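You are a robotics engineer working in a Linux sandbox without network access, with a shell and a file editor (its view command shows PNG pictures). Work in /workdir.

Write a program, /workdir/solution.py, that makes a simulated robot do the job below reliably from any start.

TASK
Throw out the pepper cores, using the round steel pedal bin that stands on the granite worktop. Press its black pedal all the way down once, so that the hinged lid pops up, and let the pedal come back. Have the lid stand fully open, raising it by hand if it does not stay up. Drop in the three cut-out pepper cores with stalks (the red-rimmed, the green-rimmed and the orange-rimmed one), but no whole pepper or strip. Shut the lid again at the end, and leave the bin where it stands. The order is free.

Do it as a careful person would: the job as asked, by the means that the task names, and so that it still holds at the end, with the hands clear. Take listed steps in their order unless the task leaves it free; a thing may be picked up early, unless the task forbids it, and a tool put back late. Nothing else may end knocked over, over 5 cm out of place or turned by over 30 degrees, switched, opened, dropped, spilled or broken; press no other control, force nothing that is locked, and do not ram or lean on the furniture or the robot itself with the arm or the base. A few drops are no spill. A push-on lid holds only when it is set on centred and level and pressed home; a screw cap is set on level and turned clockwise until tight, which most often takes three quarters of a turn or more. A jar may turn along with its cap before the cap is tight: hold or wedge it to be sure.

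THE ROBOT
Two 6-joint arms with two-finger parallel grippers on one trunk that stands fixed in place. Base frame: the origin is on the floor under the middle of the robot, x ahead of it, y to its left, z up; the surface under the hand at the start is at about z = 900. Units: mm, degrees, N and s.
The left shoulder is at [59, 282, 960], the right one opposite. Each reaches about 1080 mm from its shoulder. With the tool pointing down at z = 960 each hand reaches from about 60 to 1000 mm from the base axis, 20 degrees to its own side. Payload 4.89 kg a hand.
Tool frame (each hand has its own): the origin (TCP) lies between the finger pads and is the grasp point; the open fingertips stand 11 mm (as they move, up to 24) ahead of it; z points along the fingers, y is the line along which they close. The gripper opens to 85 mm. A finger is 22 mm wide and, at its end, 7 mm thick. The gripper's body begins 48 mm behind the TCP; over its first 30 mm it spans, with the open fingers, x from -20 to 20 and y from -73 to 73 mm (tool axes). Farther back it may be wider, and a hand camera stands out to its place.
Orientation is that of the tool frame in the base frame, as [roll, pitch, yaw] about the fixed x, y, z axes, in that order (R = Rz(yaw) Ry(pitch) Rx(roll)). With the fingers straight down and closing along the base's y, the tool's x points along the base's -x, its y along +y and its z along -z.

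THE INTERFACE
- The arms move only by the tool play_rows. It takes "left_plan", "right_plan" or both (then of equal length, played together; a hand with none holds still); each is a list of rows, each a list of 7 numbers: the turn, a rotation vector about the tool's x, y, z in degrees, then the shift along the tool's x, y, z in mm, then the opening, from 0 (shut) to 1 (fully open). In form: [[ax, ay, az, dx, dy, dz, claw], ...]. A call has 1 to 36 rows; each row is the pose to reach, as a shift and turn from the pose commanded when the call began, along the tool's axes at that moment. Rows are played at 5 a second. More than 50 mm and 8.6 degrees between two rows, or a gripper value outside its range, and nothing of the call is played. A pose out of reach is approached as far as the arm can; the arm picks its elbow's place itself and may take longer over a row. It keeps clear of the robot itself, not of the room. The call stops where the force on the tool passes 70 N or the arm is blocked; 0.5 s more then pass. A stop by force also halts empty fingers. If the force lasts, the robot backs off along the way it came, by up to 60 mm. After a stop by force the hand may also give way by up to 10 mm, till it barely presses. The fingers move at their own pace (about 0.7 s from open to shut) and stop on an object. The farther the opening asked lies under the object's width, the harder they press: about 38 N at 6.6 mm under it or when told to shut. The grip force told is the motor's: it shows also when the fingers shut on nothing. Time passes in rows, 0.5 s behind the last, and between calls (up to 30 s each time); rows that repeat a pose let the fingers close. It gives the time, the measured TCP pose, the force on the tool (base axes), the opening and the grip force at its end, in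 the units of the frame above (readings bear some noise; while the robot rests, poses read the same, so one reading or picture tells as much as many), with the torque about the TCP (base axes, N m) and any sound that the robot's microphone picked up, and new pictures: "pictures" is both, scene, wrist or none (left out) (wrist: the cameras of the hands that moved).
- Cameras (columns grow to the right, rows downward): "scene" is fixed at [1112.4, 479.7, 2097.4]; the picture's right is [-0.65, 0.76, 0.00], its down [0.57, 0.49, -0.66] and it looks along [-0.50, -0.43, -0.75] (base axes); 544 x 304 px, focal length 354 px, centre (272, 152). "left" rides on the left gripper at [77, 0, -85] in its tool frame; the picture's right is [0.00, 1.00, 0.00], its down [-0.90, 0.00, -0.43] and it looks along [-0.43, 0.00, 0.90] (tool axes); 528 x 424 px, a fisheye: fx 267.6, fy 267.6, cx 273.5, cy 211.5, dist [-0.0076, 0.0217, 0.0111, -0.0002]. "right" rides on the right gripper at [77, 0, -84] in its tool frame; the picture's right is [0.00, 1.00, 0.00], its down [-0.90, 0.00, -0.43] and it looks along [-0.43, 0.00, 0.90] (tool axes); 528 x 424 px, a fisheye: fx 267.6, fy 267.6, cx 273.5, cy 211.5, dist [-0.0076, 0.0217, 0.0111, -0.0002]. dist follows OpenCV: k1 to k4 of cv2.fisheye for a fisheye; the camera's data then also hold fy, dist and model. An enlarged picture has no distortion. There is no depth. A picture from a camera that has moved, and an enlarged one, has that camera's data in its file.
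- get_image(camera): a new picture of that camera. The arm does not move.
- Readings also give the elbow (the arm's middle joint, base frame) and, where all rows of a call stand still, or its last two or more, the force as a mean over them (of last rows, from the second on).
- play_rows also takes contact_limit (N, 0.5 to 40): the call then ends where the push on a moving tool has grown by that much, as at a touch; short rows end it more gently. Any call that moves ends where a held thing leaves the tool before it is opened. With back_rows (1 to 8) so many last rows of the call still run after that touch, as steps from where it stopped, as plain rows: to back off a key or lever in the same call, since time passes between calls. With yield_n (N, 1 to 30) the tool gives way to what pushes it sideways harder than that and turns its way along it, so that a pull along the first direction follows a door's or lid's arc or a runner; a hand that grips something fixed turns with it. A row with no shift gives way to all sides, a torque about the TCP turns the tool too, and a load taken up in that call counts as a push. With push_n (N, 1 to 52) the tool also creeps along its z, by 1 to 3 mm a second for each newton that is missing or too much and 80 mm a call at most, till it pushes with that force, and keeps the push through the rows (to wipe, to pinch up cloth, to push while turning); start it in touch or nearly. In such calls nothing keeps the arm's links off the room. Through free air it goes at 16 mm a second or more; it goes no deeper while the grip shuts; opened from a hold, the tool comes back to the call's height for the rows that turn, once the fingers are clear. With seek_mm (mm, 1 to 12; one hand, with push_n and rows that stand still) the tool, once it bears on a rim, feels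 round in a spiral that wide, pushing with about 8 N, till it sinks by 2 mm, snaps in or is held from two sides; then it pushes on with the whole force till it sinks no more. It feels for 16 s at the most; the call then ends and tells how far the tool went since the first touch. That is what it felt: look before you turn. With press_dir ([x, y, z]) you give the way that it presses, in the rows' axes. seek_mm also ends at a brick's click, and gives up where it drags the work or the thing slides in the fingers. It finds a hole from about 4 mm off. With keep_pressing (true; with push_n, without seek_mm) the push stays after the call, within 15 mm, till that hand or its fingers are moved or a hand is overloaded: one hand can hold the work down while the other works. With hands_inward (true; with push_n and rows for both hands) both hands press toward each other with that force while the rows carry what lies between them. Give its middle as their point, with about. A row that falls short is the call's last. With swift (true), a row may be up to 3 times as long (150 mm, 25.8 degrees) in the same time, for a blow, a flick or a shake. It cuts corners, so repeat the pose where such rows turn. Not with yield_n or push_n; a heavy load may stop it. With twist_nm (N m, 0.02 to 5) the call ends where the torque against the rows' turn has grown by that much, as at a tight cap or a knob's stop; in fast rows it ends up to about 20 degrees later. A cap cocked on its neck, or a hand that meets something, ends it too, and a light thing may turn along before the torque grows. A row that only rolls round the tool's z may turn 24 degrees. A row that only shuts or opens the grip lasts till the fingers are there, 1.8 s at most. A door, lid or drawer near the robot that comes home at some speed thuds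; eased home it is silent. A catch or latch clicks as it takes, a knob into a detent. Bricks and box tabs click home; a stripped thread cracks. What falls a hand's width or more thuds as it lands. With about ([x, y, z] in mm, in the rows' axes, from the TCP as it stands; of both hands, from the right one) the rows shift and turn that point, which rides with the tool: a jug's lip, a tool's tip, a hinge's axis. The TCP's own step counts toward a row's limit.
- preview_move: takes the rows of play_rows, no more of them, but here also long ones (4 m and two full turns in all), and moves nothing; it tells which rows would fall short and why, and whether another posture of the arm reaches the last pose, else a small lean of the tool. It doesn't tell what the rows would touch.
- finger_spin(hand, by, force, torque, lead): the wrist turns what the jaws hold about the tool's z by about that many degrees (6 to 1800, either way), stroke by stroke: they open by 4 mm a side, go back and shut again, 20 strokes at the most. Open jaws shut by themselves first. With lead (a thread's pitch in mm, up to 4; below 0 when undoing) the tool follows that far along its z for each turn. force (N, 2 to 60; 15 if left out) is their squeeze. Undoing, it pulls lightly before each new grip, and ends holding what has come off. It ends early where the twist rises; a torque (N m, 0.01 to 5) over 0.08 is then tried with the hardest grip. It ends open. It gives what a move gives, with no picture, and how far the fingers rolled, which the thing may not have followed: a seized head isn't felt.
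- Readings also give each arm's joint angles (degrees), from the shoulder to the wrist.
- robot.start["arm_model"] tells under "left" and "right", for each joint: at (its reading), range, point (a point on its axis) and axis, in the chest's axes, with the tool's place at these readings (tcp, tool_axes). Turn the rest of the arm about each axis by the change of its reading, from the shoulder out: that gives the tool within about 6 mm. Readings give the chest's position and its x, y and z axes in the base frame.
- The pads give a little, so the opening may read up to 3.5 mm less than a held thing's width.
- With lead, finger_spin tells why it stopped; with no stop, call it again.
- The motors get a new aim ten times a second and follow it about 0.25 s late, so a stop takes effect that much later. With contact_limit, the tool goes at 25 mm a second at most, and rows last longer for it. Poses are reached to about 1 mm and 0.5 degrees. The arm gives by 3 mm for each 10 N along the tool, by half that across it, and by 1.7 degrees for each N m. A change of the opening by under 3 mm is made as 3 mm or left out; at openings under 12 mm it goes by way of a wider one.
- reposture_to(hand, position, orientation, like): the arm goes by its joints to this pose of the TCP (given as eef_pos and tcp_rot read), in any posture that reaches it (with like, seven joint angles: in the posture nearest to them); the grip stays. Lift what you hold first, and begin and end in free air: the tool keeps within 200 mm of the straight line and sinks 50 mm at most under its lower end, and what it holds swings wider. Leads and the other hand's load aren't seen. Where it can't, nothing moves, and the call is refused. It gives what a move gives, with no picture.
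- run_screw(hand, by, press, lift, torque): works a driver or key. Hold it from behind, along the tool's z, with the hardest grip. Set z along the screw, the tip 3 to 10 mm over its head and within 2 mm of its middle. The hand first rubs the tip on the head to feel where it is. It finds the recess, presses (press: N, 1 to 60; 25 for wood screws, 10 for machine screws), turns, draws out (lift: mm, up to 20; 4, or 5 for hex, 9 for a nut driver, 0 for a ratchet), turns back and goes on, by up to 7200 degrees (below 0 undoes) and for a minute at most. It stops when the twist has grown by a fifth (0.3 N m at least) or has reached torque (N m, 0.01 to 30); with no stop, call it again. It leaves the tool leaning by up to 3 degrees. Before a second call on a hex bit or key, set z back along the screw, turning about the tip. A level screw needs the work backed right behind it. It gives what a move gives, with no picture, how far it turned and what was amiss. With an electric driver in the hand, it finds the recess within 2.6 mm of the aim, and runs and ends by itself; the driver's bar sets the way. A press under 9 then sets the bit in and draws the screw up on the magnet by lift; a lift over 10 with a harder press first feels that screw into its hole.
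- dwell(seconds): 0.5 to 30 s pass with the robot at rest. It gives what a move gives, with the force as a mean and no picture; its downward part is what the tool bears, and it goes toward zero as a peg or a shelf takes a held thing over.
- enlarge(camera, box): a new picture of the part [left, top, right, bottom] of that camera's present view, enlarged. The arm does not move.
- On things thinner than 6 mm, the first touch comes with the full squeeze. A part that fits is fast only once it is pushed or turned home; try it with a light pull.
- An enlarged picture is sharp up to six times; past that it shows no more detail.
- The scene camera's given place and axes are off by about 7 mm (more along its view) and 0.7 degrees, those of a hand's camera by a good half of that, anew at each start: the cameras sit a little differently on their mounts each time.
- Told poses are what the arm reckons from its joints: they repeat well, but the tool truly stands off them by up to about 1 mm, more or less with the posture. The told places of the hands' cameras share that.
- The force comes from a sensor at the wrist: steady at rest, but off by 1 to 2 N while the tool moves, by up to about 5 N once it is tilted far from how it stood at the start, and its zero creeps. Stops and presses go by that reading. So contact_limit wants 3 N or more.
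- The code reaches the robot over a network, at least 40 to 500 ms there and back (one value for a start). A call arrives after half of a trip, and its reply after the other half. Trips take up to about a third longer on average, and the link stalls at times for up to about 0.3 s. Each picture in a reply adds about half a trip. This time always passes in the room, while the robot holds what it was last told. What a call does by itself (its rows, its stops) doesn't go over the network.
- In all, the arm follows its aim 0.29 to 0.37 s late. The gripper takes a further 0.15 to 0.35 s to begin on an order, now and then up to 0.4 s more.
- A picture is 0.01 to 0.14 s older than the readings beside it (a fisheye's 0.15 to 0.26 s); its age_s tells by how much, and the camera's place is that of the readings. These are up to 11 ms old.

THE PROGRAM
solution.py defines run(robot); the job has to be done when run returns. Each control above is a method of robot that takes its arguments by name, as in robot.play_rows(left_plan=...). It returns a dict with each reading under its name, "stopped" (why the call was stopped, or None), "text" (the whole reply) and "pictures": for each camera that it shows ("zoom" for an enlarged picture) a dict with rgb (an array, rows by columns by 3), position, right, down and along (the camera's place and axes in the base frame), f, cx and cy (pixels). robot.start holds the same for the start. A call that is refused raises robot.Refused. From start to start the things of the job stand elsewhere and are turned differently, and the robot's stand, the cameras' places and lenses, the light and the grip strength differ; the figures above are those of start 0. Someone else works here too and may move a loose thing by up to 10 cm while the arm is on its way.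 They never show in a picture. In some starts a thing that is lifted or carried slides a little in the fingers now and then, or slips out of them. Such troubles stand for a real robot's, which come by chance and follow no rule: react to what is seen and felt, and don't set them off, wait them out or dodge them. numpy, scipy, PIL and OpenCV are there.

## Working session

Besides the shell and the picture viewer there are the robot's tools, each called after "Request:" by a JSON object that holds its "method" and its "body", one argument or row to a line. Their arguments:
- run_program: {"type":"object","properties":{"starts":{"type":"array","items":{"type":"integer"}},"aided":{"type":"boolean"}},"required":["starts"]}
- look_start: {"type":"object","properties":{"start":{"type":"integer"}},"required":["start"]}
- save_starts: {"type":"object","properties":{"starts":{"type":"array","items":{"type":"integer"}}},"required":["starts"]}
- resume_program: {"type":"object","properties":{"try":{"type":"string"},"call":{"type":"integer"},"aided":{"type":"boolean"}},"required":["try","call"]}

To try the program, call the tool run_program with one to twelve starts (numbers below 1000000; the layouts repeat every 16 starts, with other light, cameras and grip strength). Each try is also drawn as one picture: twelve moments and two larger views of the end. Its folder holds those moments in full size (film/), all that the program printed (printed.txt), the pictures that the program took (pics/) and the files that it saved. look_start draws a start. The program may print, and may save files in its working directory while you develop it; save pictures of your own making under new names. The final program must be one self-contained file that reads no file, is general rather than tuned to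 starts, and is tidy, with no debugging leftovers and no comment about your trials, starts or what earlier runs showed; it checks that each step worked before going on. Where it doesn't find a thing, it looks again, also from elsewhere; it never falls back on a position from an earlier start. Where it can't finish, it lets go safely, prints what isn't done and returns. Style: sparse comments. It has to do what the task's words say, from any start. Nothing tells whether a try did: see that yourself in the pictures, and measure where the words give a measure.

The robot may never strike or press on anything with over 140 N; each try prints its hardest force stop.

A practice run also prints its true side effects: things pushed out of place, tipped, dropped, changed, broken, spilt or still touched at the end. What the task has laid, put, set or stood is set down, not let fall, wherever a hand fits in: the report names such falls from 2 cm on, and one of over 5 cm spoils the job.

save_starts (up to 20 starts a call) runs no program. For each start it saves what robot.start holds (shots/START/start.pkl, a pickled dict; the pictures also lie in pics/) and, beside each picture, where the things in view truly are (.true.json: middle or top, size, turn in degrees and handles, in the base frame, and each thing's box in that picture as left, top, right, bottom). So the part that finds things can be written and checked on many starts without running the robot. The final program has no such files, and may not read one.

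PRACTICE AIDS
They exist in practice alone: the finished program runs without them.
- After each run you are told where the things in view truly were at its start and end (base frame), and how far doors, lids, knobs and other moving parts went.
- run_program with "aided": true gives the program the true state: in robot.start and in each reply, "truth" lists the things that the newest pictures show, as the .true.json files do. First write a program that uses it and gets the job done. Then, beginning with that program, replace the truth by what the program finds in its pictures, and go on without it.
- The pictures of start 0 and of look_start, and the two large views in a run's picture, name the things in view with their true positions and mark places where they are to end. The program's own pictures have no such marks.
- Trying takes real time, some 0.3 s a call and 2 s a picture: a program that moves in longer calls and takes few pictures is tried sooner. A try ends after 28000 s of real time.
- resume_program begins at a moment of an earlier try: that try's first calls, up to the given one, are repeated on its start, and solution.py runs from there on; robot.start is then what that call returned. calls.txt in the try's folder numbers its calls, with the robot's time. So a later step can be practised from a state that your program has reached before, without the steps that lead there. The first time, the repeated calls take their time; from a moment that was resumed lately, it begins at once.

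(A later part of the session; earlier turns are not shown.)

View /tmp/final_0.png

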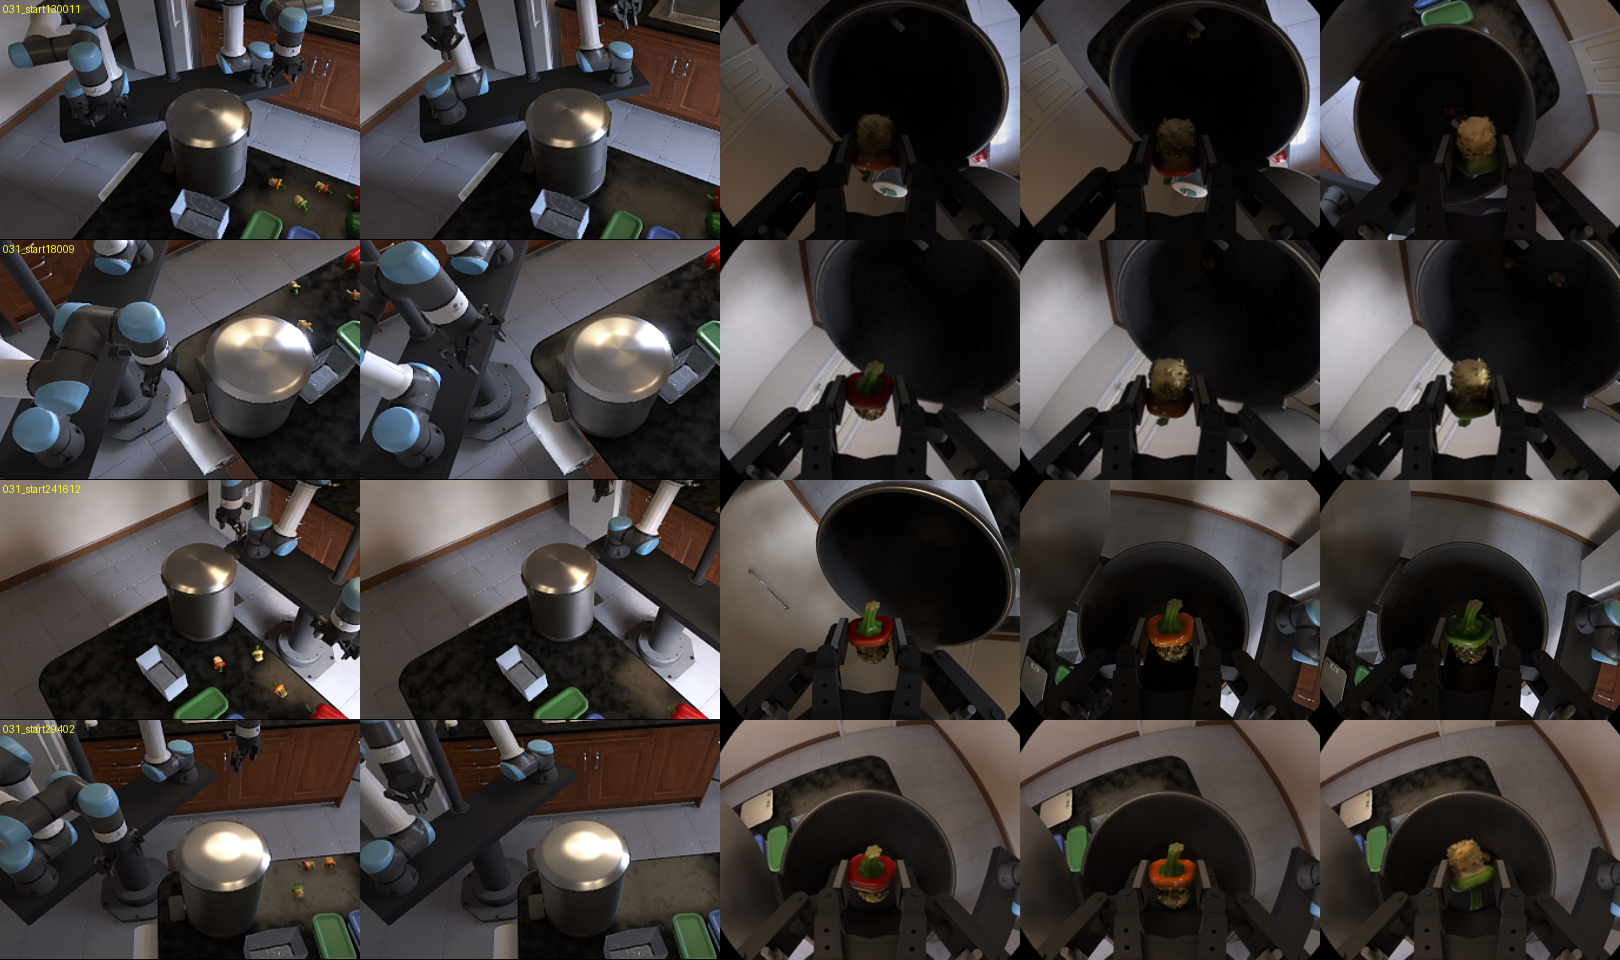

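View /tmp/final_1.png

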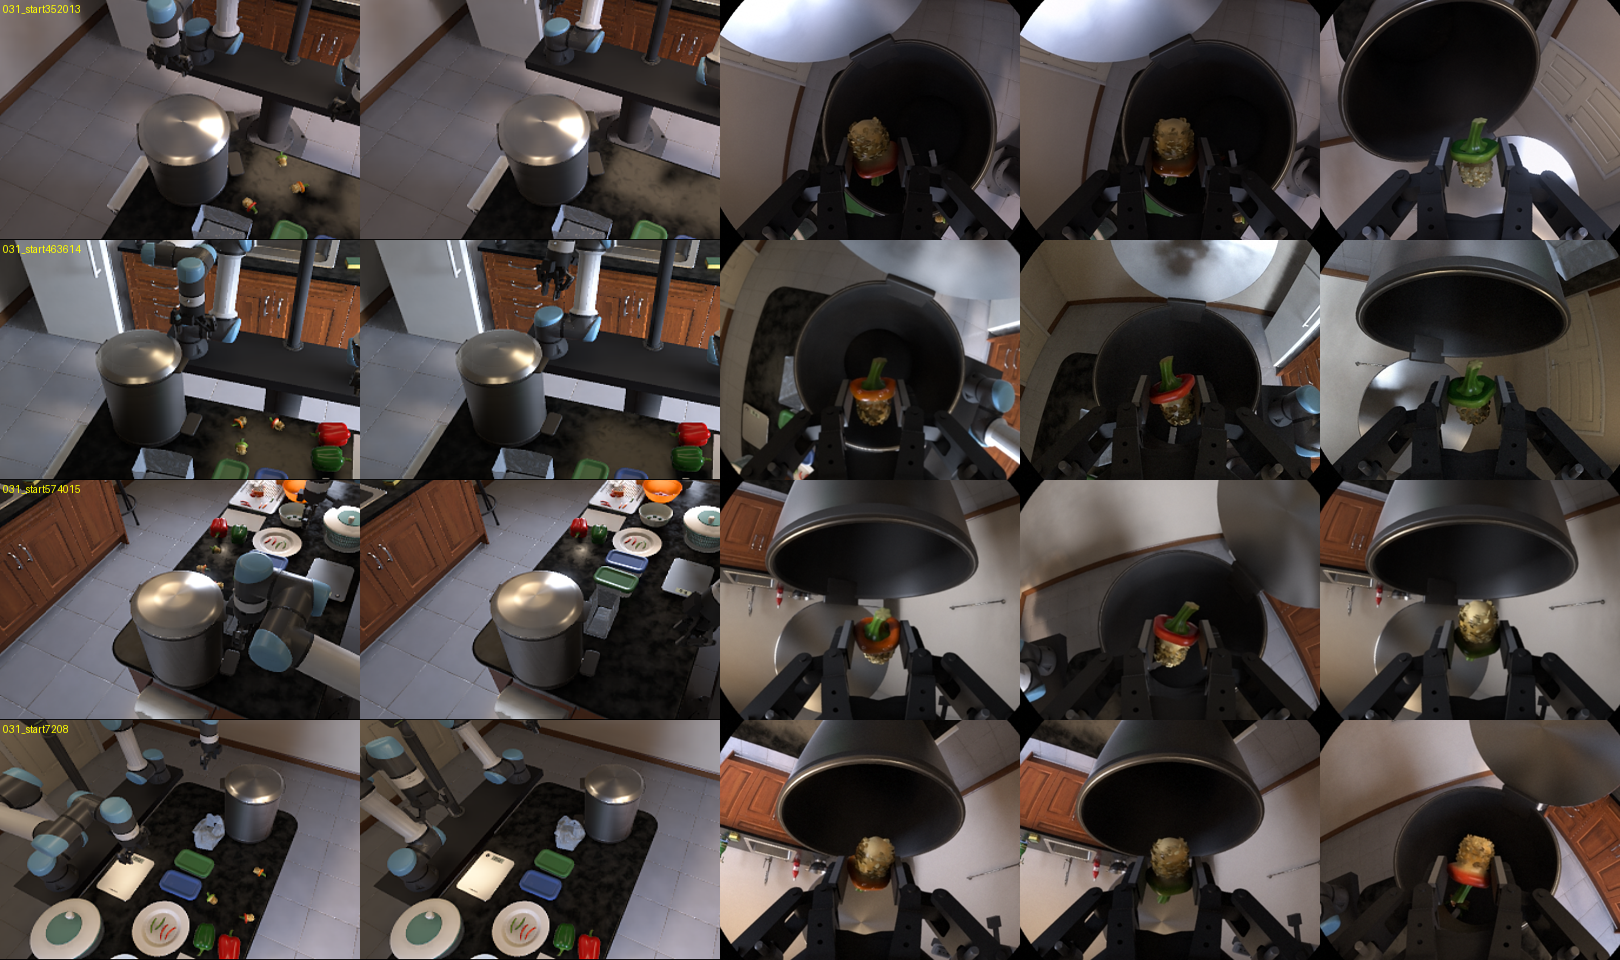

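View /tmp/final_2.png

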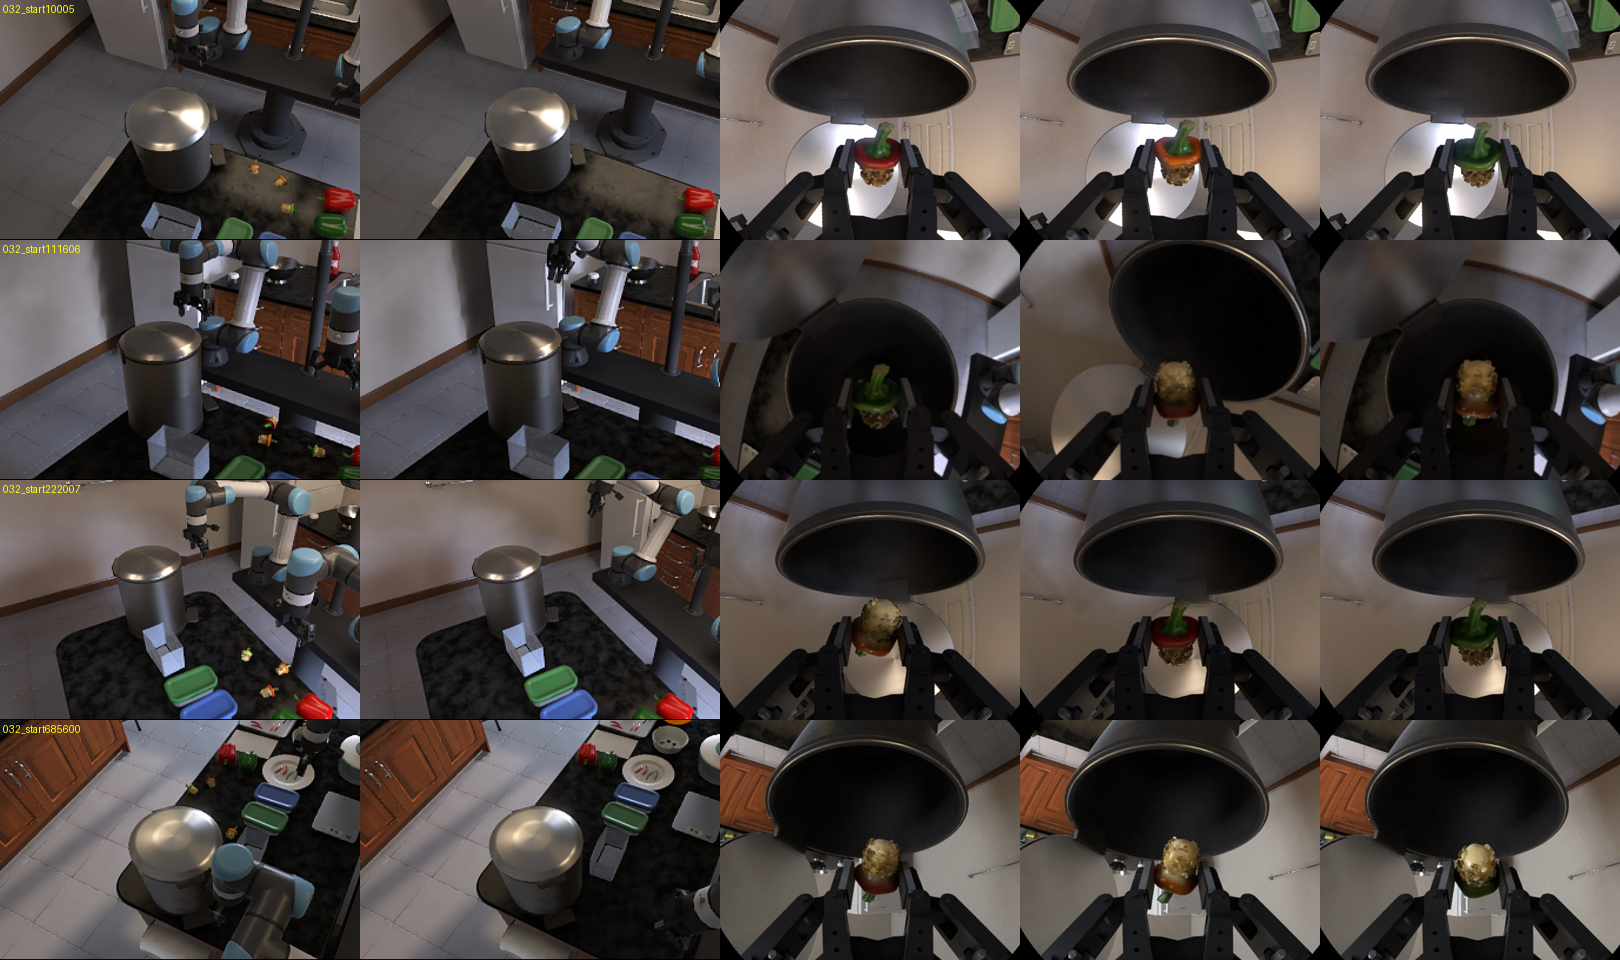

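View /tmp/final_3.png

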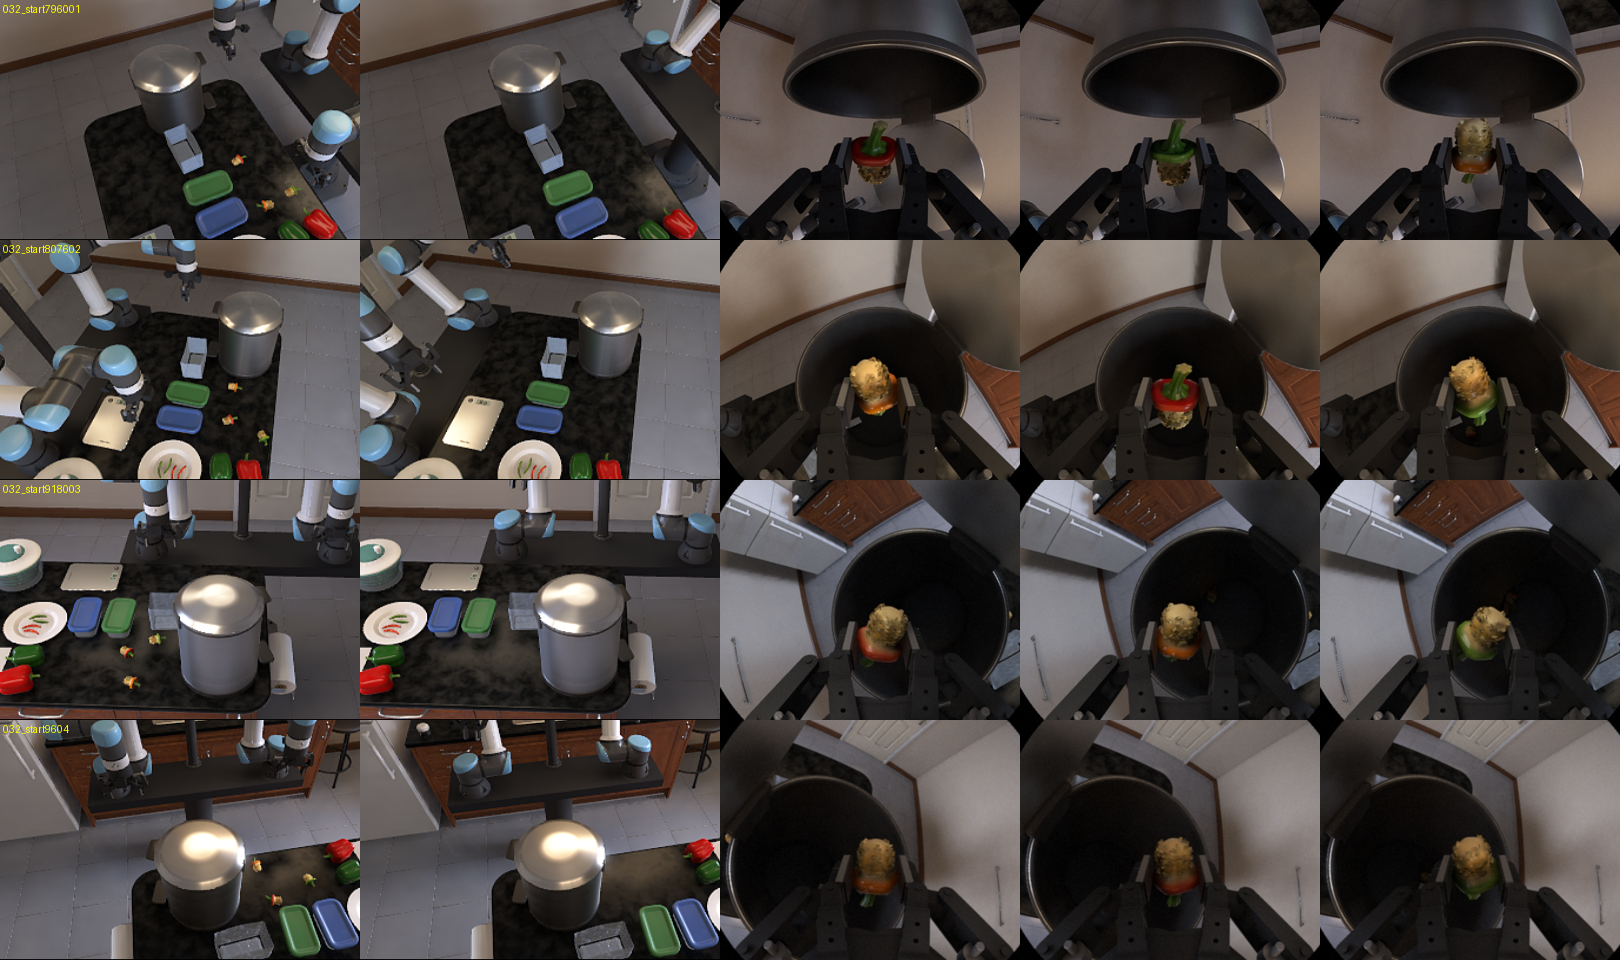

